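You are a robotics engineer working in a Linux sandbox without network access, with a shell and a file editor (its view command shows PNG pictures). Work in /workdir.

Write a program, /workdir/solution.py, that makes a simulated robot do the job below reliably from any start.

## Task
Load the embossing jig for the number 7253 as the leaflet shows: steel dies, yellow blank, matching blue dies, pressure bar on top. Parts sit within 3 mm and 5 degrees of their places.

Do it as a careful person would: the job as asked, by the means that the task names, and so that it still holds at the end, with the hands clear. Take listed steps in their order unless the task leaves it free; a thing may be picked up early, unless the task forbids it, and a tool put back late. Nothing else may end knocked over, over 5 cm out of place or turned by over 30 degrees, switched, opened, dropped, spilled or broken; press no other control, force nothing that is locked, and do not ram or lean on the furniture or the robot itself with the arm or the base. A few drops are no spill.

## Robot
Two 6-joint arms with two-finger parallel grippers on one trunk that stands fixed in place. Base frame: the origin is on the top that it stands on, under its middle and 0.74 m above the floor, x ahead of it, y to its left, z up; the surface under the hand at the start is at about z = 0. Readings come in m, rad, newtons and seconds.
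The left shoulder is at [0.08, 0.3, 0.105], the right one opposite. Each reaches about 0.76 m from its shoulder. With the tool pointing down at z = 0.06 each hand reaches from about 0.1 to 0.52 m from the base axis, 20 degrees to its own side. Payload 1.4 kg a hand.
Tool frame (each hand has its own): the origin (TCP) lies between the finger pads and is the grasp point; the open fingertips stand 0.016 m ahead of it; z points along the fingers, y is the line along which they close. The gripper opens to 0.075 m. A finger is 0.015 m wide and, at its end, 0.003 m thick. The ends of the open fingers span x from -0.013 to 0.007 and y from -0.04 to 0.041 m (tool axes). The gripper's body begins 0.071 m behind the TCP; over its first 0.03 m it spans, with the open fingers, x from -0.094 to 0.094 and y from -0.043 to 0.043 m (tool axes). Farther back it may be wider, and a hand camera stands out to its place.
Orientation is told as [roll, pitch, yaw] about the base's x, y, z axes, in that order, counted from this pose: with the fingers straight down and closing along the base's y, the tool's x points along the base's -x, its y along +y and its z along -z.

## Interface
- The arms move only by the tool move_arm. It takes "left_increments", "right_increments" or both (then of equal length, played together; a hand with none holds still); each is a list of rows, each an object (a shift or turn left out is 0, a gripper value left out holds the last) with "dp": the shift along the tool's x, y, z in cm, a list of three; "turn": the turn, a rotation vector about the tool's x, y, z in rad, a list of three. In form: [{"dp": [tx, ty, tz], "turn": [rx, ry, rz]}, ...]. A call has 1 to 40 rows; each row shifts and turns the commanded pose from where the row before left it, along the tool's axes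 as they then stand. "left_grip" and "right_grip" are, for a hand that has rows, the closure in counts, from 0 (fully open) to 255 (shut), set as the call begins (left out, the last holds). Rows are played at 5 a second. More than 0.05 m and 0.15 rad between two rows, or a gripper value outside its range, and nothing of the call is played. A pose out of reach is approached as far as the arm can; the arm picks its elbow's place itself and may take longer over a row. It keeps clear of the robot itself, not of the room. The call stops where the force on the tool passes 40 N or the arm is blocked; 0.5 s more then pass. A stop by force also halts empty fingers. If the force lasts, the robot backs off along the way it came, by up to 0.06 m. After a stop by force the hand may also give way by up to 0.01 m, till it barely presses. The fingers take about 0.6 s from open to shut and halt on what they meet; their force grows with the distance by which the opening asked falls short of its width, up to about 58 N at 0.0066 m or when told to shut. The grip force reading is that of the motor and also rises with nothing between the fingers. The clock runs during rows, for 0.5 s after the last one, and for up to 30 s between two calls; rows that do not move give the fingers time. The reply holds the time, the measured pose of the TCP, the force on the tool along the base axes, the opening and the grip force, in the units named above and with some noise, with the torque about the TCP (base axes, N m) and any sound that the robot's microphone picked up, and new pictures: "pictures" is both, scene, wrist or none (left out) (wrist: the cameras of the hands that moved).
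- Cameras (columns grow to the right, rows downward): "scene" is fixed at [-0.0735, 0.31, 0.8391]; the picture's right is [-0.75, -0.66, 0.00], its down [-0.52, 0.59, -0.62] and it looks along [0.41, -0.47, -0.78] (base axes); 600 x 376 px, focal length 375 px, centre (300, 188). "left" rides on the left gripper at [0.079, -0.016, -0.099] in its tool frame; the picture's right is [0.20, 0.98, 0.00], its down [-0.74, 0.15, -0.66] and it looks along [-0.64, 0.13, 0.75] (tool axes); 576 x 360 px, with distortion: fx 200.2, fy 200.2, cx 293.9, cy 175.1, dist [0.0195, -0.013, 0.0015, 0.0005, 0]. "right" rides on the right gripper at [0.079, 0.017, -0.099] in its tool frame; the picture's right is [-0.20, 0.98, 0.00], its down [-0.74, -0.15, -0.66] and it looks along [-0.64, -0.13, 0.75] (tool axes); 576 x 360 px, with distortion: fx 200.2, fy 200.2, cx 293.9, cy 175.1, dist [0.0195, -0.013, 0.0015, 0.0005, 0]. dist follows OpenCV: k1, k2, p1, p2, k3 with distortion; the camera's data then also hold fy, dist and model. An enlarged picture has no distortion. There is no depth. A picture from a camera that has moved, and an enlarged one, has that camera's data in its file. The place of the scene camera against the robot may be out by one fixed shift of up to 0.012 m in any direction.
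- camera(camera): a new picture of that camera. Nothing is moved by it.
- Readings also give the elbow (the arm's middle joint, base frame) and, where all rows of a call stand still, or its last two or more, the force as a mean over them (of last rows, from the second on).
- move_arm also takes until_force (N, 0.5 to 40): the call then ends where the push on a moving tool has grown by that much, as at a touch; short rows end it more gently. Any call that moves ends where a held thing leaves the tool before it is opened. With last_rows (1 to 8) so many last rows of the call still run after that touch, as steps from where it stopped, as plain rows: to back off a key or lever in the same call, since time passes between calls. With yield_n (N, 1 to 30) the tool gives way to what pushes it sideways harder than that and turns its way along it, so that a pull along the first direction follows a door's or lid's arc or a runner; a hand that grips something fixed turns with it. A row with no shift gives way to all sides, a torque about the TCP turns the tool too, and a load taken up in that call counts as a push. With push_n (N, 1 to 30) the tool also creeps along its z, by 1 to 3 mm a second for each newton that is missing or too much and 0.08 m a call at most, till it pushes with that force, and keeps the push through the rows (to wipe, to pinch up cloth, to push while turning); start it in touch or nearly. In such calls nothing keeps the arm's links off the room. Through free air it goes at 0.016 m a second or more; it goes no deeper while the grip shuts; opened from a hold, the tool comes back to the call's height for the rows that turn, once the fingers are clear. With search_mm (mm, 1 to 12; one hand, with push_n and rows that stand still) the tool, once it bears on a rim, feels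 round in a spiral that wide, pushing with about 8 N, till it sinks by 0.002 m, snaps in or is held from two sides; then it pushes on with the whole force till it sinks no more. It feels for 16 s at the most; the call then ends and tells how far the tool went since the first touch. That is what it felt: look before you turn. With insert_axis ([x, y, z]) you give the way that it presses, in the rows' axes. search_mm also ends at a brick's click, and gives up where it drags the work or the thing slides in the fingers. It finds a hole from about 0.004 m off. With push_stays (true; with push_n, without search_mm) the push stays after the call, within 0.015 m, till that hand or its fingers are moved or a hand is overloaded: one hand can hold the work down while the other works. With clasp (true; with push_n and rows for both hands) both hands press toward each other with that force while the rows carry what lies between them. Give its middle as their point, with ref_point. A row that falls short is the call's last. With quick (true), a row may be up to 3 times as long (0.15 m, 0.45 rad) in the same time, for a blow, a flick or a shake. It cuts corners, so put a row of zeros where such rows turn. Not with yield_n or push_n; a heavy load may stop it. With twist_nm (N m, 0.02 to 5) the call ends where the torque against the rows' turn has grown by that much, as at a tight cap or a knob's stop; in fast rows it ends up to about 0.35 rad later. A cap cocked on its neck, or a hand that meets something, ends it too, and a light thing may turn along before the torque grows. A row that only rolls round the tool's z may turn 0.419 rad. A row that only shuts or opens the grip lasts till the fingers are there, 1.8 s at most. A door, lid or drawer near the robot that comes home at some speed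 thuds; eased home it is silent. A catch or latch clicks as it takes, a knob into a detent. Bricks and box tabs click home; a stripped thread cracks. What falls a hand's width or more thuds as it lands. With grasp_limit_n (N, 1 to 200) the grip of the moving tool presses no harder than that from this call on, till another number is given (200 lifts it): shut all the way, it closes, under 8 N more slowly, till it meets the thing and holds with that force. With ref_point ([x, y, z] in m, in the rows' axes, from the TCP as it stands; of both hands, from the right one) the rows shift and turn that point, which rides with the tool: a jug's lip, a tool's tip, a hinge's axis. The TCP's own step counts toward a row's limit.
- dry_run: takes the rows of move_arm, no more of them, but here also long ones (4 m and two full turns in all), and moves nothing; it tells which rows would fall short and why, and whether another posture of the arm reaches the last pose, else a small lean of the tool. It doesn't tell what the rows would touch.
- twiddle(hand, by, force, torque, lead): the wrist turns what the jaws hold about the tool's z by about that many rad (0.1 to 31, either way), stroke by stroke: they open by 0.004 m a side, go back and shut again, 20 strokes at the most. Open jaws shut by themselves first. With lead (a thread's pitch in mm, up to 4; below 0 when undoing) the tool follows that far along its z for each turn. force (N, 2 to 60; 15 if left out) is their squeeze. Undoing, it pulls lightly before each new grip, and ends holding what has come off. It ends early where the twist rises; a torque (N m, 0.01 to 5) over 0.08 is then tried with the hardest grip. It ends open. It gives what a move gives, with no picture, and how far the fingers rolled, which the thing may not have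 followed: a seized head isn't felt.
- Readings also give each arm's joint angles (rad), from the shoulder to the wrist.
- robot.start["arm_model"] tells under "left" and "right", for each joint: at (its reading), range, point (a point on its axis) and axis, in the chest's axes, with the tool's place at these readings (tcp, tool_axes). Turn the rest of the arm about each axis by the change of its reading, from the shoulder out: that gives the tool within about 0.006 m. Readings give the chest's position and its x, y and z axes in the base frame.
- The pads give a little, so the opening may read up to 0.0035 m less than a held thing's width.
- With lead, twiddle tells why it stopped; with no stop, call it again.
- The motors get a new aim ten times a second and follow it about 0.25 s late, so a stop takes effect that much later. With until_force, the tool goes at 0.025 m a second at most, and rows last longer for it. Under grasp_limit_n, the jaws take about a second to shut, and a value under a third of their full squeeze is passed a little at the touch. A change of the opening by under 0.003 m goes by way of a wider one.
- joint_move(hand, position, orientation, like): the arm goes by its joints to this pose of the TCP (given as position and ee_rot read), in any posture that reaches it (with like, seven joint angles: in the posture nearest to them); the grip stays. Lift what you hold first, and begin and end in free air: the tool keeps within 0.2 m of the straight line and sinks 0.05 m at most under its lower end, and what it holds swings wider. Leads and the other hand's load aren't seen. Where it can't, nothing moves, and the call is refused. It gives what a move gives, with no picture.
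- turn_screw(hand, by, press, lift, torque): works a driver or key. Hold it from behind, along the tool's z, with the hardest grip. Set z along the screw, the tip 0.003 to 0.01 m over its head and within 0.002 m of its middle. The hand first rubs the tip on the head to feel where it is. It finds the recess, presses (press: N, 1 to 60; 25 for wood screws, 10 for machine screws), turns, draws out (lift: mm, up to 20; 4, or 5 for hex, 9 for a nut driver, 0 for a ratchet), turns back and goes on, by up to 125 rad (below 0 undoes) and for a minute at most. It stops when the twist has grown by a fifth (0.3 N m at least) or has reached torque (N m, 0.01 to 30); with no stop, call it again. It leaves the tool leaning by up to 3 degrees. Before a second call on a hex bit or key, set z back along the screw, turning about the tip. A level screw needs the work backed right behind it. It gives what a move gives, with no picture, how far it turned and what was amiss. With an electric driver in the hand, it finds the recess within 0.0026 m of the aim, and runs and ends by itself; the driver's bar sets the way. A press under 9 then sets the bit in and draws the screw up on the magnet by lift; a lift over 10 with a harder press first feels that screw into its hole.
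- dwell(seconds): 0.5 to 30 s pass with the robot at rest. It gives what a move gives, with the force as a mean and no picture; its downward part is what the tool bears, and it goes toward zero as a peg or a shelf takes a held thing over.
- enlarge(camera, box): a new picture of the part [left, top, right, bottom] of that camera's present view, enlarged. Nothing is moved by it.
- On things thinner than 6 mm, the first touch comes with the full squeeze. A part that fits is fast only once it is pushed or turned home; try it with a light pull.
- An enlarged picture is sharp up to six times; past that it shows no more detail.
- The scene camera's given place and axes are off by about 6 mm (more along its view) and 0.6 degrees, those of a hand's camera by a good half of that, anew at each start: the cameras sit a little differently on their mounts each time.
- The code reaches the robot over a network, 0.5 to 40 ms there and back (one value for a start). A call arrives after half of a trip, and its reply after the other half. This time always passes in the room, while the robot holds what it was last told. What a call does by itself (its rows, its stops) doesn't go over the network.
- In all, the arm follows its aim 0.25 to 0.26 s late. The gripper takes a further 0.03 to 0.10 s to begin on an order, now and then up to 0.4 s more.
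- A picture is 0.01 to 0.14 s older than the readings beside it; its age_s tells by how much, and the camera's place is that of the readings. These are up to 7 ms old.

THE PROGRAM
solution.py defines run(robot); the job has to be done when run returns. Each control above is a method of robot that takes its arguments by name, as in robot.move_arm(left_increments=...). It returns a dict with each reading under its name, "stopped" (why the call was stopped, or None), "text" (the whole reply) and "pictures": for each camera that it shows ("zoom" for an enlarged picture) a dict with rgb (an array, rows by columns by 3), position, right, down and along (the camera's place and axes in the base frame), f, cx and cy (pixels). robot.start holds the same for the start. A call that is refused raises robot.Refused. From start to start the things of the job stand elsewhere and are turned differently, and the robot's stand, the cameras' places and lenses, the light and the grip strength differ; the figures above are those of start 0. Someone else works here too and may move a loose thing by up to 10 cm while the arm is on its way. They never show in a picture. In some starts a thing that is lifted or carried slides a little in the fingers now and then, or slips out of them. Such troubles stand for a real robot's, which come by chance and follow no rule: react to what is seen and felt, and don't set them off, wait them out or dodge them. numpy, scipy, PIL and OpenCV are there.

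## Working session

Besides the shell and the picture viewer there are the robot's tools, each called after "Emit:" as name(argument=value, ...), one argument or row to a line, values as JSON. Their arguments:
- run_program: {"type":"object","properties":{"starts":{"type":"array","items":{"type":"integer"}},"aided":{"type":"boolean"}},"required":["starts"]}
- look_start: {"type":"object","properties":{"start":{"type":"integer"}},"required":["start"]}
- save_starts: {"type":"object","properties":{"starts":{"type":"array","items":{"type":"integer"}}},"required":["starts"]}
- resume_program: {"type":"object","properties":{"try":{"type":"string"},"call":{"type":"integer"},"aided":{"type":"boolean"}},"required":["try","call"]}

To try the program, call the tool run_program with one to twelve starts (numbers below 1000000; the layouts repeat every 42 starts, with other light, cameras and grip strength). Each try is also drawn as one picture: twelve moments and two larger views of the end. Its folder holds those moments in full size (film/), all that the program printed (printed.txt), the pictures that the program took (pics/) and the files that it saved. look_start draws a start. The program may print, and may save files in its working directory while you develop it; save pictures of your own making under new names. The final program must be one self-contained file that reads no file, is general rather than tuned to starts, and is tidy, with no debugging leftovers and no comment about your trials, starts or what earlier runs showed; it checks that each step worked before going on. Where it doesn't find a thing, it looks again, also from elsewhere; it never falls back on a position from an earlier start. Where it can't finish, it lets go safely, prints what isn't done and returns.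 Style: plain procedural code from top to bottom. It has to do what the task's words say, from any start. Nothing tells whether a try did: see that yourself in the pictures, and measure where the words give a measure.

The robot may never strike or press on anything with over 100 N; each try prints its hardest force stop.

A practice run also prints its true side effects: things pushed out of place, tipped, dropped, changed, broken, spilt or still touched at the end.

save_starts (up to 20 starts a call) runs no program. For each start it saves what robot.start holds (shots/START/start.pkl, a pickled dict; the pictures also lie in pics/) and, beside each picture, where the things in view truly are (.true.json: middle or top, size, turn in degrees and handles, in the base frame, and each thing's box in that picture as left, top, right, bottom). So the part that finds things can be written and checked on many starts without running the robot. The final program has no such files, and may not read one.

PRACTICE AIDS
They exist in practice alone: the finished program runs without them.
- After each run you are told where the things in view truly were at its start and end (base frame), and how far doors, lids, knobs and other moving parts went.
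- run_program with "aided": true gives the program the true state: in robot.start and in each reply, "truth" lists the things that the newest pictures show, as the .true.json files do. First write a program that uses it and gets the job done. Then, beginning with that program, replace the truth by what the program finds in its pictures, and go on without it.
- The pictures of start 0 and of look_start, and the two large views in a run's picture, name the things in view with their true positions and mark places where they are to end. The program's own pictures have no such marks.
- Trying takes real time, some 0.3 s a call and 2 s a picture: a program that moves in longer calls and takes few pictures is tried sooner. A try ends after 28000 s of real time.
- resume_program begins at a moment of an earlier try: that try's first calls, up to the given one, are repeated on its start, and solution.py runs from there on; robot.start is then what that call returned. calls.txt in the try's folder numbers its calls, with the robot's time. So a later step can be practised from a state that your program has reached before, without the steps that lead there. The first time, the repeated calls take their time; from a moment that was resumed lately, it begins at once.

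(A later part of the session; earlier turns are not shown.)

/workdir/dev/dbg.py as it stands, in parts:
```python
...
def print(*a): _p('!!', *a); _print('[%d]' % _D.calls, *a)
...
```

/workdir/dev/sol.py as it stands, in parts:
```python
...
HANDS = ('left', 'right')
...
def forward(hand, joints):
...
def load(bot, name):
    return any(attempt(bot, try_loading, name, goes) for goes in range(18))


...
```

```bash
cd /workdir/runs; grep -n "LOAD blue 2" -A48 030_start21/dbg.txt | cut -c1-200
```

```text
156:[647  767] === LOAD blue 2 call 647
157-[648  768] GRASP blue 2 left cost 4.2 span 32 z-axis [-20.5  17.4 -96.3] at [ 146.1 -210.8    0. ] r[ 0. -0.] y82.8
158-[650  771]  sight [ 148.8 -213.     2.3] r[ 0. -0.] y83.1 TRUE[145 -211 z0 y83 t0] tool [14.6 12.2 65.3] q0.96
159-[657  775]  sight [ 151.  -212.9    2.5] r[ 0. -0.] y83.2 TRUE[145 -211 z0 y83 t0] tool [ 2.6  2.4 43.6] q0.91
160-[663  777]  sight [ 151.3 -212.7    2.3] r[ 0. -0.] y83.2 TRUE[145 -211 z0 y83 t0] tool [ 1.2  0.3 25. ] q0.86
161-[665  779]  sight [ 151.7 -212.4    2.1] r[ 0. -0.] y83.3 TRUE[145 -211 z0 y83 t0] tool [ 2.1  0.8 24.5] q0.83
162-[667  780]  sight [ 151.6 -212.4    2.1] r[ 0. -0.] y83.3 TRUE[145 -211 z0 y83 t0] tool [ 1.6  0.5 24.5] q0.83
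163-[670  783]  held [-4.6 -0.1 22.8] n [ 17.  -0. -99.] True w30.8
164-[674  792]  held [-3.3 -0.1 21.3] n [ 15.  -1. -99.] True w30.8
165-[685  801]  aside
166-[686  802] GRASP blue 2 left cost 0.0 span 32 z-axis [   0.    0. -100.] at [ 201.4 -118.9    0. ] r[-0. -0.] y-60.4
167-[688  806]  sight [ 199.5 -120.2    1.5] r[-0. -0.] y-60.3 TRUE[194 -118 z0 y-61 t0] tool [-3.5  1.5 63.3] q0.93
168-[695  809]  sight [ 197.5 -120.3    1.3] r[-0. -0.] y-60.6 TRUE[194 -118 z0 y-61 t0] tool [-0.2 -0.1 37.1] q0.81
169-[700  812]  sight [ 197.4 -120.     1.2] r[-0. -0.] y-60.8 TRUE[194 -118 z0 y-61 t0] tool [-1.  -1.6 20.7] q0.82
170-[702  813]  sight [ 197.2 -120.1    1.4] r[-0. -0.] y-60.7 TRUE[194 -118 z0 y-61 t0] tool [-1.  -2.  20.3] q0.84
171-[705  816]  held [-2.2  0.2 20.3] n [  -0.   -0. -100.] True w30.8
172-[708  822]  both z [73.8 73.5] rel [-0.3 -1.3 40.7] r[ 0.4 -0.2] y0.0 q 0.88 0.76 Fz 0 in [-2.1  0.2 20.2] TRUE[349 221 z78 y-152 t0]
173-[717  828]  both z [51.8 52.7] rel [ 2.5 -4.2 19.3] r[-0.9 -0.6] y0.1 q 0.89 0.77 Fz -0 in [-2.1  0.1 20.1] TRUE[346 222 z56 y-152 t1]
174-[723  834]  both z [45.5 45.5] rel [ 2.4 -2.6 12.5] r[-0.  -0.5] y-0.3 q 0.88 0.77 Fz 8 in [-2.4  0.2 20.7] TRUE[346 221 z50 y-152 t0]
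175-[729  839]  both z [53.5 54.2] rel [ 2.9 -2.3 20.9] r[-0.8 -0.2] y0.2 q 0.89 0.77 Fz 0 in [-2.1  0.1 20.2] TRUE[346 220 z58 y-152 t1]
176-[736  845]  both z [45.5 45.6] rel [ 2.9 -2.1 12.6] r[-0.1 -0.6] y-0.6 q 0.89 0.77 Fz 6 in [-2.3  0.2 20.6] TRUE[346 220 z50 y-153 t1]
177-[742  849]  both z [53.7 54.6] rel [ 2.9 -3.7 21.2] r[-1.  -0.3] y0.1 q 0.88 0.77 Fz -0 in [-2.   0.1 20.1] TRUE[346 222 z58 y-152 t1]
178-[749  855]  both z [45.6 45.7] rel [ 2.4 -4.7 12.6] r[-0.  -0.6] y0.0 q 0.88 0.75 Fz 7 in [-2.3  0.2 20.6] TRUE[345 223 z50 y-152 t1]
179-[755  860]  both z [53.7 54.7] rel [ 1.3 -2.4 21.2] r[-1.1 -0.2] y0.4 q 0.89 0.76 Fz 1 in [-2.1  0.1 20.1] TRUE[348 221 z58 y-152 t1]
180-[762  867]  both z [45.6 45.7] rel [ 3.5 -2.4 12.7] r[-0.1 -0.6] y-0.3 q 0.88 0.78 Fz 7 in [-2.4  0.2 20.6] TRUE[345 220 z50 y-152 t1]
181-[767  871]  both z [54.7 55.3] rel [ 2.  -1.9 22. ] r[-0.7 -0.3] y-0.1 q 0.88 0.76 Fz 0 in [-2.1  0.1 20.1] TRUE[347 220 z59 y-152 t1]
182-[775  877]  both z [45.7 45.7] rel [ 3.4 -3.7 12.7] r[ 0.  -0.4] y-0.3 q 0.89 0.80 Fz 8 in [-2.4  0.2 20.6] TRUE[345 222 z50 y-152 t0]
183-[781  882]  both z [53.  53.8] rel [ 1.6 -2.9 20.4] r[-0.9 -0.3] y0.1 q 0.88 0.78 Fz 0 in [-2.1  0.1 20.1] TRUE[347 221 z57 y-152 t1]
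184-[788  888]  both z [45.7 45.9] rel [ 3.  -3.3 12.8] r[-0.2 -0.7] y-0.3 q 0.89 0.78 Fz 10 in [-2.4  0.2 20.7] TRUE[346 221 z50 y-152 t1]
185-[794  892]  both z [53.  53.9] rel [ 2.  -3.2 20.4] r[-1.  -0.4] y0.4 q 0.89 0.79 Fz 1 in [-2.1  0.1 20.1] TRUE[347 222 z57 y-152 t1]
186-[801  899]  both z [45.6 45.6] rel [ 4.3 -3.2 12.6] r[-0.1 -0.7] y-0.2 q 0.89 0.82 Fz 7 in [-2.4  0.2 20.7] TRUE[344 221 z50 y-152 t1]
187-[807  903]  both z [51.9 52.8] rel [ 3.8 -4.6 19.4] r[-1.  -0.5] y-0.2 q 0.89 0.77 Fz 0 in [-2.1  0.1 20.1] TRUE[344 222 z56 y-152 t1]
188-[813  908]  both z [45.6 45.4] rel [ 2.8 -6.5 12.5] r[ 0.2 -0.5] y-0.1 q 0.88 0.80 Fz 6 in [-2.4  0.2 20.6] TRUE[344 224 z50 y-152 t0]
189-[819  913]  both z [52.5 53.3] rel [ 1.8 -1.7 19.9] r[-1.  -0.2] y0.1 q 0.88 0.78 Fz 0 in [-2.2  0.1 20.2] TRUE[347 220 z57 y-152 t1]
190-[825  919]  both z [45.6 45.6] rel [ 3.4 -1.  12.6] r[-0.  -0.6] y-0.3 q 0.88 0.78 Fz 9 in [-2.4  0.2 20.6] TRUE[346 219 z50 y-152 t0]
191-[826  920] !! The blue 2 does not find its way over the pins.
192-[828  922]  held [-2.5  0.3 20.7] n [   1.   -0. -100.] True w30.8
193-[831  926]  both z [69.1 69.5] rel [ 3.9 -2.4 36.3] r[-0.5 -0.4] y0.0 q 0.88 0.78 Fz 0 in [-2.3  0.2 20.3] TRUE[345 220 z73 y-152 t1]
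194-[839  931]  both z [52.5 53.3] rel [ 1.7 -2.4 19.9] r[-0.8 -0.6] y0.0 q 0.88 0.79 Fz 1 in [-2.2  0.1 20.2] TRUE[347 221 z56 y-152 t1]
195-[845  937]  both z [45.8 45.6] rel [ 1.7 -2.7 12.7] r[ 0.2 -0.4] y-0.4 q 0.88 0.81 Fz 7 in [-2.2  0.1 20.4] TRUE[347 221 z50 y-152 t0]
196-[851  942]  both z [53.4 54.1] rel [ 2.  -2.8 20.8] r[-0.9 -0.2] y0.1 q 0.89 0.79 Fz 1 in [-2.1  0.1 20.1] TRUE[347 221 z57 y-152 t1]
197-[858  948]  both z [45.7 45.7] rel [ 3.5 -3.4 12.7] r[-0.  -0.4] y-0.4 q 0.88 0.80 Fz 8 in [-2.4  0.2 20.6] TRUE[345 221 z50 y-152 t0]
198-[863  952]  both z [53.3 54.1] rel [ 2.  -3.6 20.7] r[-0.9 -0.1] y-0.1 q 0.88 0.80 Fz -0 in [-2.2  0.2 20.2] TRUE[346 222 z57 y-152 t1]
199-[870  958]  both z [45.7 45.8] rel [ 3.5 -4.2 12.8] r[-0.1 -0.6] y-0.2 q 0.89 0.79 Fz 9 in [-2.3  0.2 20.5] TRUE[345 222 z50 y-152 t1]
200-[875  962]  both z [53.3 53.9] rel [ 0.4 -2.1 20.6] r[-0.7 -0. ] y0.5 q 0.88 0.77 Fz -1 in [-2.2  0.2 20.1] TRUE[348 222 z57 y-152 t1]
201-[881  967]  both z [45.8 45.7] rel [ 2.6 -1.6 12.7] r[ 0.1 -0.3] y-0.0 q 0.88 0.81 Fz 8 in [-2.3  0.1 20.4] TRUE[347 220 z50 y-152 t0]
202-[886  971]  both z [53.8 54.3] rel [ 1.9 -1.1 21. ] r[-0.5 -0.1] y0.0 q 0.88 0.81 Fz 0 in [-2.2  0.2 20.2] TRUE[348 220 z58 y-152 t0]
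203-[893  978]  both z [45.7 45.8] rel [ 2.9 -2.1 12.7] r[-0.1 -0.6] y-0.5 q 0.88 0.79 Fz 8 in [-2.4  0.2 20.5] TRUE[346 220 z50 y-153 t1]
204-[899  983]  both z [52.3 53.1] rel [ 0.7 -1.9 19.7] r[-0.9 -0.2] y0.5 q 0.88 0.82 Fz 0 in [-2.3  0.2 20.2] TRUE[348 221 z56 y-152 t1]
```

```bash
cd /workdir/runs; head -75 030_start19/dbg.txt | cut -c1-200
```

```text
[  5   11] mount left [  80.5  -14.  -100.5]
[ 21   38] !! The right camera has not seen its fingertips; its place is taken as given.
[ 21   38] mount right [ 79.2  16.2 -99.1]
[ 46   90] calib left [ 0.  -0.   0.4 -1.4 -1.2  5.8  0.7 -0.2] [-4.6  7.7 -4.8] [ 195.5 -212.2    5.1] r[-0.1 -0.2] y90.7
[ 60  119] calib right [ 0.3  0.   1.5 -0.2 -1.7 -1.   1.  -0.1] [ 3.5 -0.3 11. ] [ 199.9 -217.6    7.3] r[-0.7 -0. ] y90.4
[106  188]   thing steel 5 [ 486.8 -150.2    0. ] r[-0.  0.] y-179.9
[106  188]   thing blue 2 [ 430.7 -295.     0. ] r[-0.  0.] y-8.9
[106  188]   thing bar [ 342.8 -206.7    0. ] r[ 0. -0.] y164.1
[106  188]   thing jig [ 199.9 -217.6    7.3] r[-0.7 -0. ] y90.4
[106  188]   thing blank [474.7  59.9  18. ] r[0. 0.] y12.0
[106  188]   thing steel 3 [216.9 159.2   0. ] r[-0.  0.] y-46.8
[106  188]   thing steel 2 [378.8 210.1   0. ] r[-0. -0.] y-66.4
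[106  188]   thing steel 7 [285.3  25.7  -0. ] r[-0. -0.] y147.4
[106  188]   thing blue 7 [180.3   6.6   0. ] r[-0.  0.] y80.3
[106  188]   thing blue 3 [ 386.4 -486.4   -0. ] r[0. 0.] y-129.6
[106  188]   thing blue 5 [ 203.6 -446.9    0. ] r[-0.  0.] y16.9
[106  188] survey found 11
[106  188] === LOAD steel 7 call 106
[107  189] GRASP steel 7 right cost 0.0 span 32 z-axis [   0.    0. -100.] at [285.3  25.7  -0. ] r[-0. -0.] y147.4
[109  195]  sight [287.9  11.1  -0.3] r[-0. -0.] y146.9 TRUE[291 16 z0 y148 t0] tool [  8.3 -10.1  63.7] q0.99
[115  199]  sight [288.7   9.9   0. ] r[-0. -0.] y146.5 TRUE[291 16 z0 y148 t0] tool [ 0.8  1.6 41.1] q0.97
[121  204]  sight [288.7  10.   -0.3] r[-0. -0.] y146.5 TRUE[291 16 z0 y148 t0] tool [ 0.1  3.  21.6] q0.97
[123  205]  sight [288.9   9.9  -0.3] r[-0. -0.] y146.5 TRUE[291 16 z0 y148 t0] tool [ 0.1  2.9 21.5] q0.97
[125  207]  sight [288.9  10.   -0.5] r[-0. -0.] y146.5 TRUE[291 16 z0 y148 t0] tool [ 0.1  3.  21.6] q0.97
[128  212]  held [-3.1  0.3 21.7] n [  -2.   -0. -100.] True w31.2
[129  215] MOVE stopped in row 16 (right hand): the held thing left the tool; the commanded pose is now the measured one ['stopped in row 16 (right hand): the held thing left the tool; the commanded p
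[129  215] !! The right arm was stopped: stopped in row 16 (right hand): the held thing left the tool; the commanded pose is now the measured one.
[130  216] !! The steel 7 has slipped out of the fingers.
[133  220]  NEAR right steel 7 [ 301.2 -166.1    6. ] r[ -3.1 -11. ] y120.8 tilt 11 TRUE[303 -163 z0 y121 t13] q0.99
[134  221] GRASP steel 7 right cost 0.2 span 32 z-axis [  0.   17.4 -98.5] at [ 301.2 -166.1    6. ] r[ -3.1 -11. ] y120.8
[136  224]  sight [ 299.5 -168.6    8.2] r[-3.4 -9.9] y120.8 TRUE[303 -163 z0 y121 t13] tool [-3.5 -6.5 57.7] q0.95
[142  229]  sight [ 300.  -170.     7.9] r[ -3.7 -10.6] y120.6 TRUE[303 -163 z0 y121 t13] tool [ 1.5  0.7 38. ] q0.94
[147  233]  sight [ 300.3 -169.7    8. ] r[ -3.7 -10.6] y120.6 TRUE[303 -163 z0 y121 t13] tool [-0.3  0.4 21.2] q0.94
[149  235]  sight [ 300.3 -170.1    8.1] r[ -3.8 -10.5] y120.5 TRUE[303 -163 z0 y121 t13] tool [-0.   0.1 19.5] q0.95
[152  240]  held [-3.7  0.4 19. ] n [ 17.   0. -98.] True w31.3
[155  246]  both z [61.4 63.2] rel [  0.4 -13.3  46.3] r[-2.  0.] y0.2 q 0.87 0.93 Fz -2 in [-3.3  0.4 18.5] TRUE[209 -289 z65 y91 t3]
[161  255]  both z [53.1 53.3] rel [-0.7  0.6 37.2] r[-0.2  0.2] y-0.0 q 0.87 0.91 Fz -2 in [-3.5  0.4 18.8] TRUE[195 -290 z58 y91 t1]
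[168  263]  both z [37.  36.7] rel [-0.1  0.7 20.9] r[ 0.3 -0.1] y0.2 q 0.85 0.88 Fz -2 in [-3.   0.5 18.3] TRUE[195 -290 z41 y91 t0]
[173  271] MOVE None ["right hand out of reach, approached as far as the arm can: row 3 (row 3: the arm would meet the robot's body; short by 0.004 m and 0.0 rad)"]
[175  274]  both z [20.  19.2] rel [0.1 1.  3.6] r[0.8 0.1] y-0.3 q 0.85 0.87 Fz -2 in [-2.9  0.5 18.3] TRUE[195 -290 z24 y91 t0]
[180  281]  both z [38.2 37.7] rel [ 0.   0.7 21.9] r[ 0.6 -0.3] y-0.3 q 0.85 0.83 Fz -2 in [-2.9  0.5 18.2] TRUE[195 -290 z42 y91 t0]
[185  287]  both z [56.  55.5] rel [-0.5  1.1 39.7] r[ 0.6 -0.4] y-0.5 q 0.86 0.82 Fz -1 in [-2.9  0.6 18.1] TRUE[195 -291 z59 y90 t0]
[186  289] !! The steel 7 sticks on the pins.
[188  292]  held [-3.8  0.4 19.1] n [ 17.  -0. -98.] True w31.3
[191  297]  both z [69.1 69.6] rel [ 0.6 -3.7 53.3] r[-0.5 -0.2] y-0.8 q 0.86 0.91 Fz -2 in [-3.3  0.4 18.6] TRUE[199 -289 z73 y90 t1]
[199  305]  both z [53.6 54.2] rel [-0.3 -0.6 37.9] r[-0.6  0.1] y0.0 q 0.86 0.91 Fz -2 in [-3.7  0.4 18.9] TRUE[196 -290 z58 y91 t1]
[206  314]  both z [46.3 46.1] rel [-0.4 -2.2 30.2] r[ 0.2 -0.1] y0.1 q 0.86 0.86 Fz 9 in [-3.   0.5 18.3] TRUE[198 -290 z50 y91 t1]
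[212  321]  both z [53.1 54.3] rel [-0.4 -3.5 37.7] r[-1.3 -0.1] y-0.1 q 0.87 0.92 Fz -1 in [-3.8  0.3 19.1] TRUE[198 -290 z58 y91 t2]
[219  330]  both z [46.1 45.8] rel [ 0.8 -2.4 30. ] r[ 0.4 -0.1] y0.4 q 0.86 0.84 Fz 8 in [-3.1  0.5 18.4] TRUE[198 -289 z50 y91 t0]
[225  337]  both z [52.8 53.2] rel [-0.6 -0.7 37. ] r[-0.5  0.1] y-0.3 q 0.87 0.91 Fz -1 in [-3.4  0.4 18.7] TRUE[196 -290 z57 y91 t1]
[232  345]  both z [46.2 46.5] rel [-0.  -1.5 30.4] r[-0.3 -0.2] y0.1 q 0.88 0.85 Fz 8 in [-3.1  0.5 18.4] TRUE[197 -290 z50 y91 t1]
[238  351]  both z [51.9 52.6] rel [-0.  -2.6 36.3] r[-0.8 -0. ] y-0.3 q 0.86 0.92 Fz -1 in [-3.7  0.4 19. ] TRUE[198 -290 z57 y91 t1]
[244  358]  both z [46.3 46.1] rel [ 0.3 -2.8 30.2] r[ 0.1 -0.1] y0.3 q 0.87 0.86 Fz 7 in [-3.   0.5 18.3] TRUE[199 -290 z50 y91 t1]
[250  366]  both z [53.9 54.6] rel [ 0.4 -1.9 38.3] r[-0.7  0.1] y0.2 q 0.88 0.91 Fz -2 in [-3.6  0.4 18.8] TRUE[197 -289 z58 y91 t1]
[257  374]  both z [46.2 46.2] rel [-0.4 -1.4 30.2] r[ 0.1 -0. ] y0.1 q 0.85 0.84 Fz 8 in [-3.   0.5 18.3] TRUE[197 -290 z50 y91 t1]
[263  381]  both z [52.6 53.7] rel [ 0.6 -2.  37.2] r[-1.2  0.2] y-0.3 q 0.88 0.94 Fz -2 in [-3.8  0.3 19. ] TRUE[197 -289 z57 y91 t1]
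[270  390]  both z [46.3 46.2] rel [ 1.9 -1.7 30.2] r[ 0.1 -0.2] y0.2 q 0.86 0.85 Fz 8 in [-3.   0.5 18.3] TRUE[197 -288 z50 y91 t1]
[277  397]  both z [53.4 54.4] rel [-0.5 -2.9 37.9] r[-1.1 -0. ] y-0.2 q 0.87 0.94 Fz -1 in [-3.8  0.3 19.1] TRUE[198 -290 z58 y91 t1]
[284  406]  both z [46.3 46.4] rel [-0.9 -2.4 30.4] r[-0.1 -0. ] y-0.2 q 0.85 0.85 Fz 8 in [-2.9  0.5 18.2] TRUE[198 -291 z50 y91 t1]
[290  412]  both z [52.2 52.8] rel [-0.2  0.8 36.5] r[-0.7  0.1] y-0.1 q 0.86 0.92 Fz -1 in [-3.9  0.3 19.1] TRUE[194 -290 z57 y91 t1]
[296  420]  both z [38.7 38.9] rel [-0.   0.8 22.8] r[-0.3 -0.1] y0.3 q 0.86 0.86 Fz -1 in [-3.   0.5 18.3] TRUE[195 -290 z42 y91 t1]
[300  424] MOVE None ["right hand out of reach, approached as far as the arm can: row 3 (row 3: the arm would meet the robot's body; short by 0.003 m and 0.0 rad)"]
[301  425] MOVE None ["right hand out of reach, approached as far as the arm can: row 4 (row 4: the arm would meet the robot's body; short by 0.003 m and 0.0 rad)"]
[303  427]  both z [21.9 21.7] rel [0.1 0.3 5.8] r[0.2 0.1] y0.3 q 0.83 0.87 Fz -1 in [-3.   0.5 18.3] TRUE[196 -290 z26 y91 t0]
[308  432]  both z [41.3 40.9] rel [ 0.1  0.2 25.1] r[ 0.5 -0.1] y0.3 q 0.86 0.87 Fz -1 in [-2.9  0.5 18.2] TRUE[196 -290 z45 y91 t0]
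[313  437]  both z [62.9 63. ] rel [ 0.2 -1.6 46.9] r[-0.1 -0.3] y0.4 q 0.85 0.84 Fz -2 in [-2.8  0.6 18.1] TRUE[197 -290 z66 y91 t1]
[314  438] !! The steel 7 sticks on the pins.
[315  439]  held [-3.4  0.4 18.7] n [ 17.   0. -99.] True w31.3
[318  443]  both z [80.4 80.6] rel [-0.2 -4.3 64.5] r[-0.2 -0.2] y0.4 q 0.87 0.89 Fz -3 in [-3.5  0.4 18.8] TRUE[200 -290 z85 y91 t1]
[330  454]  both z [62.9 63.7] rel [-0.3 -1.8 47.3] r[-0.9 -0. ] y0.0 q 0.84 0.86 Fz -1 in [-3.8  0.5 20.9] TRUE[197 -290 z67 y91 t2]
[342  464]  both z [49.7 49.3] rel [ 0.6 -0.9 33.5] r[ 0.4 -0. ] y0.2 q 0.86 0.82 Fz -1 in [-3.5  0.6 20.6] TRUE[197 -289 z53 y91 t0]
[352  473]  both z [64.5 64.3] rel [-0.6 -0.9 48.4] r[0.2 0.3] y-0.3 q 0.87 0.89 Fz -2 in [-3.7  0.5 20.8] TRUE[196 -291 z68 y91 t1]
[364  484]  both z [48.9 48.2] rel [ 0.1  0.1 32.6] r[ 0.8 -0.3] y-0.0 q 0.86 0.84 Fz -1 in [-3.5  0.6 20.6] TRUE[196 -290 z53 y91 t0]
[373  491]  both z [64.7 64.6] rel [-0.6  0.1 48.6] r[0.1 0.1] y0.2 q 0.86 0.88 Fz -2 in [-3.8  0.5 20.9] TRUE[195 -290 z69 y91 t1]
[385  501]  both z [49.8 49.6] rel [-0.1 -0.4 33.7] r[ 0.3 -0. ] y-0.1 q 0.85 0.83 Fz -2 in [-3.6  0.6 20.6] TRUE[196 -290 z54 y91 t1]
```

```bash
cd /workdir/dev; cat z3.py; python3 z3.py 030_start19 168-186; python3 z3.py 030_start21 708-736
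```

```text
from ld import *
import sys
L=pickle.load(open(f'../runs/{sys.argv[1]}/log.pkl','rb'))
rs=[tuple(map(int,a.split('-'))) for a in sys.argv[2:]]
for k,d in L:
    if k=='move' and any(a<=d['id']<=b for a,b in rs):
        print(d['id'],d['hand'][0],d['by'][:8],d['rows'],'q',np.degrees(d['q']),'cmd-q',np.degrees(d['cmd']-d['q']),'F',np.round(d['F']),'p',np.round(1000*forward(d['hand'],d['q'])[:3,3]),'w%.1f t%.0f'%(1000*d['w'],d['t']))
169 r sink 5 q [  1.9  -8.7 132.9  65.7   2.   -1.1] cmd-q [-0.4 -0.   0.8  0.5  0.1 -0.5] F [-1.  1. -1.] p [ 191. -289.   49.] w31.3 t210
170 r sink 5 q [  1.9  -7.5 133.9  63.9   2.   -1.2] cmd-q [-0.3 -0.5  1.   0.5  0.  -0.4] F [-1. -0. -2.] p [ 192. -289.   41.] w31.3 t211
171 r sink 5 q [  1.9  -7.5 134.4  63.3   2.   -1.2] cmd-q [-0.2  0.3  1.8 -1.   0.  -0.5] F [ 1.  0. -2.] p [ 191. -289.   39.] w31.3 t213
172 r sink 5 q [  2.1  -7.3 134.4  63.4   2.   -1.5] cmd-q [-0.4  0.1  1.8 -1.   0.  -0.2] F [0. 0. 0.] p [ 191. -288.   39.] w31.3 t214
173 r sink 6 q [  2.   -7.3 134.4  63.4   2.   -1.4] cmd-q [-0.3  0.7  2.6 -2.4  0.  -0. ] F [ 0.  1. -2.] p [ 191. -289.   39.] w31.3 t216
176 r insert 3 q [  1.9  -7.8 131.4  67.4   2.   -1.6] cmd-q [-0.3 -0.7  2.2 -2.1  0.1  0. ] F [-0.  0. -3.] p [ 192. -289.   53.] w31.3 t217
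177 r sink 5 q [  1.9  -9.1 131.2  68.    2.   -1.3] cmd-q [-0.3 -0.5  3.1 -2.6  0.1  0.2] F [ 1. -0. -2.] p [ 192. -289.   58.] w31.3 t218
178 r sink 7 q [  1.6  -8.9 131.3  68.    2.2  -1. ] cmd-q [-0.   0.3  3.1 -2.7 -0.1 -0.1] F [ 1.  1. -2.] p [ 191. -289.   57.] w31.3 t220
181 r insert 3 q [  1.4  -9.5 128.3  71.8   2.3  -0.9] cmd-q [-0.3 -0.5  2.3 -1.9  0.  -0.1] F [ 0.  0. -3.] p [ 192. -289.   72.] w31.3 t222
182 r sink 5 q [  1.7 -10.1 127.7  72.7   2.2  -1.4] cmd-q [-0.2 -0.9  3.4 -2.4 -0.2 -0.1] F [ 1. -0. -2.] p [ 192. -289.   76.] w31.3 t223
183 r sink 7 q [  1.5 -10.2 128.1  72.4   2.2  -1.2] cmd-q [-0.  -0.2  3.1 -2.4 -0.2  0.1] F [ 2.  0. -1.] p [ 191. -289.   75.] w31.3 t225
186 r insert 3 q [  1.4 -10.5 125.1  75.8   2.2  -1.2] cmd-q [-0.4 -0.8  2.3 -1.6  0.  -0. ] F [-1.  0. -2.] p [ 193. -289.   89.] w31.3 t226
709 l lower 2 q [-20.4  12.8  95.6  71.6  -1.1 -46.3] cmd-q [-0.2  1.8  2.2 -3.   0.4  0.7] F [-0.  0.  0.] p [351. 223. 101.] w30.8 t873
710 l lower 2 q [-20.4  12.9  96.5  71.2  -0.9 -46.4] cmd-q [-0.3  1.9  2.2 -3.2  0.3  0.9] F [ 0.  0. -0.] p [349. 224.  97.] w30.8 t874
711 l lower 2 q [-20.6  12.8  97.5  70.4  -1.  -46.3] cmd-q [-0.3  2.2  1.8 -3.1  0.3  1. ] F [-0. -0.  0.] p [347. 223.  93.] w30.8 t875
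712 l lower 2 q [-20.5  13.1  97.7  69.8  -1.  -46.1] cmd-q [-0.3  2.3  2.  -3.2  0.3  1. ] F [-1.  0. -0.] p [348. 223.  91.] w30.8 t876
713 l lower 2 q [-20.5  13.2  98.2  69.2  -1.  -46.1] cmd-q [-0.4  2.4  2.1 -3.2  0.4  1. ] F [1. 0. 1.] p [349. 223.  88.] w30.8 t877
714 l lower 2 q [-20.5  13.7  98.7  68.8  -1.  -46.1] cmd-q [-0.4  2.1  2.2 -3.5  0.4  1. ] F [-0.  0.  1.] p [348. 223.  84.] w30.8 t878
715 l lower 2 q [-20.8  13.5  99.8  67.7  -0.7 -46. ] cmd-q [-0.1  1.7  1.8 -3.1  0.2  1. ] F [ 0.  0. -0.] p [347. 223.  80.] w30.8 t879
718 l lower 2 q [-20.7  13.5 100.3  67.1  -0.9 -46.1] cmd-q [-0.3  1.6  1.7 -3.2  0.   1. ] F [ 1. -0. -0.] p [347. 223.  77.] w30.8 t880
719 l lower 2 q [-20.7  13.6 100.4  66.7  -0.8 -46.1] cmd-q [-0.4  1.9  1.7 -3.1  0.1  1.1] F [ 1. -0.  0.] p [348. 222.  76.] w30.8 t881
720 l lower 2 q [-20.9  13.6 100.8  66.2  -0.9 -46. ] cmd-q [-0.3  2.3  1.6 -3.1  0.1  1.1] F [-1.  2.  0.] p [348. 221.  75.] w30.8 t882
721 l pass_top 8 q [-20.9  13.6 101.2  65.9  -0.9 -46.1] cmd-q [-0.3  2.8  2.9 -4.9  0.2  1. ] F [-0.  1.  8.] p [347. 222.  73.] w30.8 t884
724 l lift 5 q [-20.8  13.5  98.1  69.8  -0.9 -45.9] cmd-q [-0.4  0.9  1.  -2.6  0.2  0.9] F [-1.  0. -2.] p [346. 222.  87.] w30.8 t886
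725 l lower 2 q [-21.   13.4  98.5  68.7  -0.8 -45.8] cmd-q [-0.5  1.3  1.8 -2.9  0.5  1.2] F [1. 0. 1.] p [348. 221.  86.] w30.8 t886
726 l lower 2 q [-21.2  13.6  98.8  68.4  -0.6 -45.4] cmd-q [-0.3  2.   1.9 -3.1  0.5  0.9] F [ 1. -0.  0.] p [348. 220.  84.] w30.8 t887
727 l lower 2 q [-21.1  13.5  99.4  67.9  -0.5 -45.5] cmd-q [-0.2  2.2  1.8 -3.1  0.4  0.5] F [1. 0. 0.] p [347. 221.  81.] w30.8 t888
730 l lower 2 q [-20.9  13.7  99.4  67.9  -0.8 -45.7] cmd-q [-0.1  2.   2.  -3.4  0.1  0.2] F [ 0. -0.  0.] p [347. 222.  80.] w30.8 t890
731 l lower 2 q [-20.9  13.6  99.9  67.3  -0.8 -45.8] cmd-q [-0.   1.9  1.9 -3.2  0.   0.2] F [1. 1. 0.] p [347. 222.  78.] w30.8 t890
732 l lower 2 q [-20.8  13.6 100.4  66.9  -0.8 -45.9] cmd-q [ 0.   2.1  1.7 -3.1 -0.   0.1] F [ 2. -1.  0.] p [347. 222.  77.] w30.8 t891
733 l lower 2 q [-20.7  13.7 100.5  66.5  -1.  -46.3] cmd-q [-0.1  2.2  1.8 -3.2  0.1  0.4] F [-0.  0. -0.] p [348. 222.  76.] w30.8 t892
734 l pass_top 8 q [-20.8  13.7 101.   66.1  -1.  -46.3] cmd-q [-0.1  2.7  3.1 -5.   0.3  0.9] F [ 1. -0.  6.] p [347. 222.  73.] w30.8 t894
```

```bash
cd /workdir/runs; grep -n "LOAD blue 5" -A70 030_start25/dbg.txt | cut -c1-260
```

```text
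135:[527  675] === LOAD blue 5 call 527
136-[530  679] dry right hand would fall short: row 19, 20 (row 19: the arm would meet the robot's body; short by 0.017 m and 0.0 rad; no clear posture reaches the last pose from here)
137-[531  679] dry right hand would fall short: row 19, 20 (row 19: the arm would meet the robot's body; short by 0.019 m and 0.0 rad; no clear posture reaches the last pose from here)
138-[532  680] dry right hand would fall short: row 19 (row 19: the arm would meet the robot's body; short by 0.017 m and 0.0 rad; no clear posture reaches the last pose from here)
139-[533  680] dry right hand would fall short: row 19, 20 (row 19: the arm would meet the robot's body; short by 0.017 m and 0.0 rad; no clear posture reaches the last pose from here)
140-[534  680] dry right hand would fall short: row 19, 20 (row 19: the arm would meet the robot's body; short by 0.011 m and 0.0 rad; no clear posture reaches the last pose from here)
141-[535  680] dry right hand would fall short: row 19, 20 (row 19: the arm would meet the robot's body; short by 0.021 m and 0.0 rad; no clear posture reaches the last pose from here)
142-[536  681] dry right hand would fall short: row 19, 20 (row 19: the arm would meet the robot's body; short by 0.007 m and 0.0 rad; no clear posture reaches the last pose from here)
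143-[537  681] dry right hand would fall short: row 18, 19 (row 18: the arm would meet the robot's body; short by 0.008 m and 0.0 rad; no clear posture reaches the last pose from here)
144-[538  681] dry right hand would fall short: row 18, 19, 20 (row 18: the arm would meet the robot's body; short by 0.005 m and 0.0 rad; no clear posture reaches the last pose from here)
145-[539  681] dry right hand would fall short: row 19, 20 (row 19: the arm would meet the robot's body; short by 0.015 m and 0.0 rad; no clear posture reaches the last pose from here)
146-[540  681] dry right hand would fall short: row 20 (row 20: the arm would meet the robot's body; short by 0.025 m and 0.0 rad; no clear posture reaches the last pose from here; it does with the tool turned by [-0.03
147-[541  682] dry right hand would fall short: row 19, 20 (row 19: the arm would meet the robot's body; short by 0.014 m and 0.0 rad; no clear posture reaches the last pose from here)
148-[542  682] dry right hand would fall short: row 20 (row 20: the arm would meet the robot's body; short by 0.024 m and 0.0 rad; no clear posture reaches the last pose from here; it does with the tool turned by [-0.03
149-[543  682] dry right hand would fall short: row 20 (row 20: the arm would meet the robot's body; short by 0.038 m and 0.0 rad; no clear posture reaches the last pose from here)
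150-[544  682] dry right hand would fall short: row 19, 20 (row 19: the arm would meet the robot's body; short by 0.011 m and 0.0 rad; no clear posture reaches the last pose from here)
151-[545  683] dry right hand would fall short: row 19, 20 (row 19: the arm would meet the robot's body; short by 0.011 m and 0.0 rad; no clear posture reaches the last pose from here)
152-[546  683] dry right hand would fall short: row 19 (row 19: the arm would meet the robot's body; short by 0.023 m and 0.0 rad; no clear posture reaches the last pose from here)
153-[547  683] dry right hand would fall short: row 19, 20 (row 19: the arm would meet the robot's body; short by 0.013 m and 0.0 rad; no clear posture reaches the last pose from here)
154-[548  683] dry right hand would fall short: row 20 (row 20: the arm would meet the robot's body; short by 0.038 m and 0.0 rad; no clear posture reaches the last pose from here)
155-[549  683] dry right hand would fall short: row 19, 20 (row 19: the arm would meet the robot's body; short by 0.021 m and 0.0 rad; no clear posture reaches the last pose from here)
156-[550  684] dry right hand would fall short: row 19, 20 (row 19: the arm would meet the robot's body; short by 0.022 m and 0.0 rad; no clear posture reaches the last pose from here)
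157-[551  684] dry right hand would fall short: row 19, 20 (row 19: the arm would meet the robot's body; short by 0.012 m and 0.0 rad; no clear posture reaches the last pose from here)
158-[552  684] dry right hand would fall short: row 19, 20 (row 19: the arm would meet the robot's body; short by 0.007 m and 0.0 rad; no clear posture reaches the last pose from here)
159-[553  684] dry right hand would fall short: row 19, 20 (row 19: the arm would meet the robot's body; short by 0.01 m and 0.0 rad; no clear posture reaches the last pose from here)
160-[554  684] dry right hand would fall short: row 19, 20 (row 19: the arm would meet the robot's body; short by 0.009 m and 0.0 rad; no clear posture reaches the last pose from here)
161-[555  685] dry right hand would fall short: row 19, 20 (row 19: the arm would meet the robot's body; short by 0.007 m and 0.0 rad; no clear posture reaches the last pose from here)
162-[556  685] dry right hand would fall short: row 19, 20 (row 19: the arm would meet the robot's body; short by 0.009 m and 0.0 rad; no clear posture reaches the last pose from here)
163-[557  685] dry right hand would fall short: row 19, 20 (row 19: the arm would meet the robot's body; short by 0.012 m and 0.0 rad; no clear posture reaches the last pose from here)
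164-[558  685] dry right hand would fall short: row 19 (row 19: the arm would meet the robot's body; short by 0.01 m and 0.0 rad; no clear posture reaches the last pose from here)
165-[559  685] dry right hand would fall short: row 19, 20 (row 19: the arm would meet the robot's body; short by 0.009 m and 0.0 rad; no clear posture reaches the last pose from here)
166-[560  685] dry right hand would fall short: row 20 (row 20: the arm would meet the robot's body; short by 0.081 m and 0.0 rad; no clear posture reaches the last pose from here)
167-[561  685] dry right hand would fall short: row 19, 20 (row 19: the arm would meet the robot's body; short by 0.013 m and 0.0 rad; no clear posture reaches the last pose from here)
168-[562  685] dry right hand would fall short: row 20 (row 20: the arm would meet the robot's body; short by 0.081 m and 0.0 rad; no clear posture reaches the last pose from here)
169-[563  686] dry right hand would fall short: row 19 (row 19: the arm would meet the robot's body; short by 0.02 m and 0.0 rad; no clear posture reaches the last pose from here)
170-[564  686] dry right hand would fall short: row 19, 20 (row 19: the arm would meet the robot's body; short by 0.018 m and 0.0 rad; no clear posture reaches the last pose from here)
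171-[565  686] dry right hand would fall short: row 19, 20 (row 19: the arm would meet the robot's body; short by 0.008 m and 0.0 rad; no clear posture reaches the last pose from here)
172-[566  686] dry right hand would fall short: row 20 (row 20: the arm would meet the robot's body; short by 0.008 m and 0.0 rad; no clear posture reaches the last pose from here; it does with the tool turned by [-0.17
173-[567  686] dry right hand would fall short: row 19, 20 (row 19: the arm would meet the robot's body; short by 0.006 m and 0.0 rad; no clear posture reaches the last pose from here)
174-[568  686] dry right hand would fall short: row 20 (row 20: the arm would meet the robot's body; short by 0.005 m and 0.0 rad; no clear posture reaches the last pose from here; it does with the tool turned by [-0.17
175-[569  686] dry right hand would fall short: row 20 (row 20: the arm would meet the robot's body; short by 0.038 m and 0.0 rad; no clear posture reaches the last pose from here)
176-[570  687] dry right hand would fall short: row 19, 20 (row 19: the arm would meet the robot's body; short by 0.004 m and 0.0 rad; no clear posture reaches the last pose from here)
177-[571  687] dry right hand would fall short: row 20 (row 20: the arm would meet the robot's body; short by 0.037 m and 0.0 rad; no clear posture reaches the last pose from here)
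178-[572  687] dry right hand would fall short: row 19 (row 19: the arm would meet the robot's body; short by 0.019 m and 0.0 rad; no clear posture reaches the last pose from here)
179-[573  687] dry right hand would fall short: row 19, 20 (row 19: the arm would meet the robot's body; short by 0.005 m and 0.0 rad; no clear posture reaches the last pose from here)
180-[574  687] dry right hand would fall short: row 20 (row 20: the arm would meet the robot's body; short by 0.036 m and 0.0 rad; no clear posture reaches the last pose from here)
181-[575  687] dry right hand would fall short: row 19, 20 (row 19: the arm would meet the robot's body; short by 0.013 m and 0.0 rad; no clear posture reaches the last pose from here)
182-[576  687] dry right hand would fall short: row 19, 20 (row 19: the arm would meet the robot's body; short by 0.014 m and 0.0 rad; no clear posture reaches the last pose from here)
183-[577  687] dry right hand would fall short: row 20 (row 20: the arm would meet the robot's body; short by 0.043 m and 0.0 rad; no clear posture reaches the last pose from here)
184-[578  688] dry right hand would fall short: row 19, 20 (row 19: the arm would meet the robot's body; short by 0.004 m and 0.0 rad; no clear posture reaches the last pose from here)
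185-[579  688] dry right hand would fall short: row 20 (row 20: the arm would meet the robot's body; short by 0.041 m and 0.0 rad; no clear posture reaches the last pose from here; it does with the tool turned by [-0.20
186-[580  688] dry right hand would fall short: row 19, 20 (row 19: the arm would meet the robot's body; short by 0.005 m and 0.0 rad; no clear posture reaches the last pose from here)
187-[581  688] dry right hand would fall short: row 20 (row 20: the arm would meet the robot's body; short by 0.041 m and 0.0 rad; no clear posture reaches the last pose from here; it does with the tool turned by [-0.20
188-[582  688] dry right hand would fall short: row 20 (row 20: the arm would meet the robot's body; short by 0.039 m and 0.0 rad; no clear posture reaches the last pose from here; it does with the tool turned by [-0.03
189-[583  688] dry right hand would fall short: row 20 (row 20: the arm would meet the robot's body; short by 0.05 m and 0.0 rad; no clear posture reaches the last pose from here)
190-[584  688] GRASP blue 5 right cost 11.1 span 32 z-axis [-27.7  28.  -91.9] at [ 137.2 -356.2    0. ] r[-0.  0.] y7.0
191-[585  690] MOVE None ["right hand out of reach, approached as far as the arm can: row 18 (row 18: the arm would meet the robot's body; short by 0.008 m and 0.0 rad)"]
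192-[586  691]  sight [ 142.3 -342.8    0.8] r[-0.  0.] y7.8 TRUE[144 -342 z0 y8 t0] tool [ 4.7  1.1 60.3] q0.87
193-[588  692] MOVE None ["right hand out of reach, approached as far as the arm can: row 1 (row 1: the arm would meet the robot's body; short by 0.006 m and 0.0 rad)"]
194-[589  692] MOVE None ["right hand out of reach, approached as far as the arm can: row 1 (row 1: the arm would meet the robot's body; short by 0.007 m and 0.0 rad)"]
195-[592  694]  sight [ 143.  -342.     1.3] r[-0.  0.] y7.8 TRUE[144 -342 z0 y8 t0] tool [ 6.1 12.3 45.2] q0.78
196-[598  697]  sight [ 142.9 -342.     1.1] r[-0.  0.] y7.9 TRUE[144 -342 z0 y8 t0] tool [ 7.6 12.9 29. ] q0.71
197-[601  699]  sight [ 142.8 -342.     1.2] r[-0.  0.] y7.8 TRUE[144 -342 z0 y8 t0] tool [ 7.5 13.  27.8] q0.68
198-[604  701]  sight [ 142.8 -342.     1.1] r[-0.  0.] y7.8 TRUE[144 -342 z0 y8 t0] tool [ 7.5 13.  27.4] q0.71
199-[604  701] !! The fingers have not got down beside the blue 5.
200-[606  702] GRASP blue 5 right cost 7.5 span 32 z-axis [-27.7  28.  -91.9] at [ 142.8 -342.     1.1] r[-0.  0.] y7.8
201-[608  705]  sight [ 141.7 -343.     0.4] r[-0.  0.] y7.9 TRUE[144 -342 z0 y8 t0] tool [13.5 -6.8 72. ] q0.88
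202-[616  709]  sight [ 142.7 -342.3    1.1] r[-0.  0.] y7.9 TRUE[144 -342 z0 y8 t0] tool [ 6.2 -6.5 44.7] q0.71
203-[622  712]  sight [ 142.9 -342.2    0.8] r[-0.  0.] y8.0 TRUE[144 -342 z0 y8 t0] tool [ 7.  -5.5 29.9] q0.72
204-[625  714]  sight [ 142.9 -342.3    1.1] r[-0.  0.] y7.7 TRUE[144 -342 z0 y8 t0] tool [ 6.8 -5.5 27.7] q0.71
205-[628  715]  sight [ 142.7 -342.3    0.9] r[-0.  0.] y7.7 TRUE[144 -342 z0 y8 t0] tool [ 6.5 -5.2 27.5] q0.70
```

```bash
cd /workdir/dev; grep -n "MOVE" ../runs/030_*/dbg.txt | grep -v "held thing" | cut -c1-220 | head -30; cat > z29.py <<'E'
from ld import *
import sys,glob
for p in sorted(glob.glob('../runs/030_*/log.pkl')):
    L=pickle.load(open(p,'rb'))
    for h in HANDS:
        o=[]
        for k,d in L:
            if k=='move' and d['hand']==h and d['by'] in('travel','swing_to'):
                e=(forward(h,d['cmd'])-forward(h,d['q']))[:3,3]; o.append((d['id'],*(1000*e)))
        o=np.array(o); n=len(o)
        print(p[8:19],h[0],*[ '%d:%s'%(c[-1,0],np.round(np.median(c[:,1:],0)).astype(int)) for c in np.array_split(o,5) if len(c)])
E
python3 z29.py
```

```text
../runs/030_start19/dbg.txt:39:[173  271] MOVE None ["right hand out of reach, approached as far as the arm can: row 3 (row 3: the arm would meet the robot's body; short by 0.004 m and 0.0 rad)"]
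../runs/030_start19/dbg.txt:62:[300  424] MOVE None ["right hand out of reach, approached as far as the arm can: row 3 (row 3: the arm would meet the robot's body; short by 0.003 m and 0.0 rad)"]
../runs/030_start19/dbg.txt:63:[301  425] MOVE None ["right hand out of reach, approached as far as the arm can: row 4 (row 4: the arm would meet the robot's body; short by 0.003 m and 0.0 rad)"]
../runs/030_start19/dbg.txt:208:[625  653] MOVE None ['right hand out of reach, approached as far as the arm can: row 1 (row 1: joint 4 at its end (1 is at the shoulder); short by 0.014 m and 0.0 rad)']
../runs/030_start19/dbg.txt:210:[626  653] MOVE None ['right hand out of reach, approached as far as the arm can: row 1 (row 1: joint 4 at its end (1 is at the shoulder); short by 0.008 m and 0.0 rad)']
../runs/030_start21/dbg.txt:138:[573  698] MOVE None ["left hand out of reach, approached as far as the arm can: row 1 (row 1: the arm would meet the robot's body; short by 0.004 m and 0.0 rad)"]
../runs/030_start21/dbg.txt:139:[574  698] MOVE None ["left hand out of reach, approached as far as the arm can: row 1 (row 1: the arm would meet the robot's body; short by 0.007 m and 0.0 rad)"]
../runs/030_start21/dbg.txt:141:[577  700] MOVE None ["left hand out of reach, approached as far as the arm can: row 1 (row 1: the arm would meet the robot's body; short by 0.005 m and 0.0 rad)"]
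../runs/030_start22/dbg.txt:53:[206  329] MOVE None ['left hand out of reach, approached as far as the arm can: row 9 (row 9: joint 4 at its end (1 is at the shoulder); short by 0.005 m and 0.0 rad)']
../runs/030_start25/dbg.txt:191:[585  690] MOVE None ["right hand out of reach, approached as far as the arm can: row 18 (row 18: the arm would meet the robot's body; short by 0.008 m and 0.0 rad)"]
../runs/030_start25/dbg.txt:193:[588  692] MOVE None ["right hand out of reach, approached as far as the arm can: row 1 (row 1: the arm would meet the robot's body; short by 0.006 m and 0.0 rad)"]
../runs/030_start25/dbg.txt:194:[589  692] MOVE None ["right hand out of reach, approached as far as the arm can: row 1 (row 1: the arm would meet the robot's body; short by 0.007 m and 0.0 rad)"]
../runs/030_start25/dbg.txt:253:[727  769] MOVE None ['right hand out of reach, approached as far as the arm can: row 1 (row 1: joint 4 at its end (1 is at the shoulder); short by 0.013 m and 0.017 rad)']
../runs/030_start25/dbg.txt:255:[728  770] MOVE None ['right hand out of reach, approached as far as the arm can: row 1 (row 1: joint 4 at its end (1 is at the shoulder); short by 0.004 m and 0.0 rad)']
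../runs/030_start25/dbg.txt:257:[729  775] MOVE None ['right hand out of reach, approached as far as the arm can: row 1 (row 1: joint 4 at its end (1 is at the shoulder); short by 0.008 m and 0.017 rad)']
../runs/030_start25/dbg.txt:259:[730  776] MOVE None ['right hand out of reach, approached as far as the arm can: row 1 (row 1: joint 4 at its end (1 is at the shoulder); short by 0.004 m and 0.0 rad)']
../runs/030_start25/dbg.txt:261:[731  781] MOVE None ['right hand out of reach, approached as far as the arm can: row 1 (row 1: joint 4 at its end (1 is at the shoulder); short by 0.009 m and 0.017 rad)']
../runs/030_start25/dbg.txt:263:[732  781] MOVE None ['right hand out of reach, approached as far as the arm can: row 1 (row 1: joint 4 at its end (1 is at the shoulder); short by 0.005 m and 0.0 rad)']
../runs/030_start25/dbg.txt:265:[733  786] MOVE None ['right hand out of reach, approached as far as the arm can: row 1 (row 1: joint 4 at its end (1 is at the shoulder); short by 0.008 m and 0.017 rad)']
../runs/030_start25/dbg.txt:267:[734  787] MOVE None ['right hand out of reach, approached as far as the arm can: row 1 (row 1: joint 4 at its end (1 is at the shoulder); short by 0.005 m and 0.0 rad)']
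../runs/030_start25/dbg.txt:269:[735  792] MOVE None ['right hand out of reach, approached as far as the arm can: row 1 (row 1: joint 4 at its end (1 is at the shoulder); short by 0.009 m and 0.017 rad)']
../runs/030_start25/dbg.txt:271:[736  792] MOVE None ['right hand out of reach, approached as far as the arm can: row 1 (row 1: joint 4 at its end (1 is at the shoulder); short by 0.004 m and 0.0 rad)']
../runs/030_start25/dbg.txt:273:[737  798] MOVE None ['right hand out of reach, approached as far as the arm can: row 1 (row 1: joint 4 at its end (1 is at the shoulder); short by 0.008 m and 0.017 rad)']
../runs/030_start25/dbg.txt:275:[738  798] MOVE None ['right hand out of reach, approached as far as the arm can: row 1 (row 1: joint 4 at its end (1 is at the shoulder); short by 0.004 m and 0.0 rad)']
../runs/030_start25/dbg.txt:277:[739  803] MOVE None ['right hand out of reach, approached as far as the arm can: row 1 (row 1: joint 4 at its end (1 is at the shoulder); short by 0.009 m and 0.017 rad)']
../runs/030_start25/dbg.txt:279:[740  803] MOVE None ['right hand out of reach, approached as far as the arm can: row 1 (row 1: joint 4 at its end (1 is at the shoulder); short by 0.005 m and 0.0 rad)']
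../runs/030_start25/dbg.txt:281:[741  809] MOVE None ['right hand out of reach, approached as far as the arm can: row 1 (row 1: joint 4 at its end (1 is at the shoulder); short by 0.008 m and 0.017 rad)']
../runs/030_start25/dbg.txt:283:[742  809] MOVE None ['right hand out of reach, approached as far as the arm can: row 1 (row 1: joint 4 at its end (1 is at the shoulder); short by 0.004 m and 0.0 rad)']
../runs/030_start25/dbg.txt:285:[743  814] MOVE None ['right hand out of reach, approached as far as the arm can: row 1 (row 1: joint 4 at its end (1 is at the shoulder); short by 0.009 m and 0.017 rad)']
../runs/030_start25/dbg.txt:287:[744  814] MOVE None ['right hand out of reach, approached as far as the arm can: row 1 (row 1: joint 4 at its end (1 is at the shoulder); short by 0.004 m and 0.0 rad)']
030_start13 l 26:[-1  0  0] 84:[ 0 -1  1] 202:[-1 -1 -1] 312:[-2  1 -1] 431:[-1  1 -2]
030_start13 r 37:[0 0 2] 206:[ 0  0 -1] 433:[-4  0  0] 598:[-5  1  3] 743:[-5  1 -1]
030_start14 l 21:[-2  1  0] 66:[ 0  0 -1] 183:[ 1 -1  0] 310:[ 0 -1  1] 410:[-2 -1  0]
030_start14 r 32:[0 0 2] 80:[ 0  0 -1] 460:[-1  0 -2] 554:[-2  0 -2] 644:[ 0  0 -2]
030_start18 l 23:[-2  0 -1] 65:[ 0 -1  0] 169:[-1  0 -1] 266:[ 1 -2  3] 389:[ 0 -1 -2]
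030_start18 r 30:[-2  1  0] 76:[-1 -1 -1] 342:[-1  0 -1] 461:[-1  1  0] 551:[-1  1 -2]
030_start19 l 6:[0 0 2] 30:[1 1 1] 43:[0 2 3] 73:[1 1 1] 92:[-1  0 -1]
030_start19 r 14:[-1  1  0] 47:[-1  3  2] 93:[1 0 1] 129:[ 0  0 -1] 316:[-7 -1 -8]
030_start21 l 49:[0 0 0] 222:[ 1  0 -2] 439:[ 2  0 -3] 687:[ 4 -3 -3] 1500:[  1  -1 -19]
030_start21 r 14:[ 0  0 -1] 35:[-4  0  2] 45:[ 1  0 -1] 73:[1 1 1] 81:[-2  0 -2]
030_start22 l 19:[-1  0  2] 63:[-1 -1  1] 210:[0 0 0] 350:[-3  3 14] 473:[0 1 2]
030_start22 r 46:[0 2 0] 130:[-1  1 -1] 345:[-3  4 -2] 604:[-3  7 -2] 703:[-2  8  0]
030_start23 l 26:[-1  1  0] 67:[ 0 -1  1] 159:[ 0  1 -1] 272:[-1 -1  0] 370:[-2 -1 -3]
030_start23 r 14:[-1  0  1] 75:[-1 -1  1] 388:[-2  1  0] 511:[-1  0 -2] 588:[-2  0 -1]
030_start24 l 24:[-1  0 -1] 62:[0 0 2] 242:[ 0 -1 -1] 340:[ 2 -3 -2] 458:[-1  0 -3]
030_start24 r 38:[-1  0  0] 96:[ 1  0 -1] 392:[-1 -1 -2] 552:[ 0  0 -2] 681:[ 1 -1  0]
030_start25 l 24:[ 1  0 -1] 128:[1 0 0] 252:[ 0 -2  4] 414:[ 2 -2  0] 529:[ 2 -1  0]
030_start25 r 32:[-1  0  2] 71:[ 1 -1 -2] 308:[ 0 -1 -1] 446:[ 0 -2  0] 704:[-11  10 -12]
030_start26 l 17:[ 0 -1  2] 34:[ 0 -1  1] 74:[1 0 0] 265:[-1 -1 -1] 332:[-1  2  2]
030_start26 r 54:[ 0  1 -1] 173:[0 0 0] 382:[ 0  1 -3] 550:[ 0  0 -4] 706:[ 1  0 -2]
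030_start28 l 15:[0 0 1] 46:[0 2 0] 103:[-1 -1  0] 230:[-1 -1  0] 307:[-1  0 -2]
030_start28 r 42:[ 0 -1  1] 165:[0 1 1] 341:[0 0 0] 465:[ 0  1 -4] 563:[ 1 -1 -1]
030_start9/ l 18:[ 0 -2 -1] 55:[ 1 -1 -1] 158:[0 0 0] 272:[ 2 -1  0] 374:[ 0 -2 -2]
030_start9/ r 35:[ 0  0 -1] 276:[0 0 1] 416:[-1  0 -2] 537:[ 0 -1  0] 630:[ 2 -2 -2]
```

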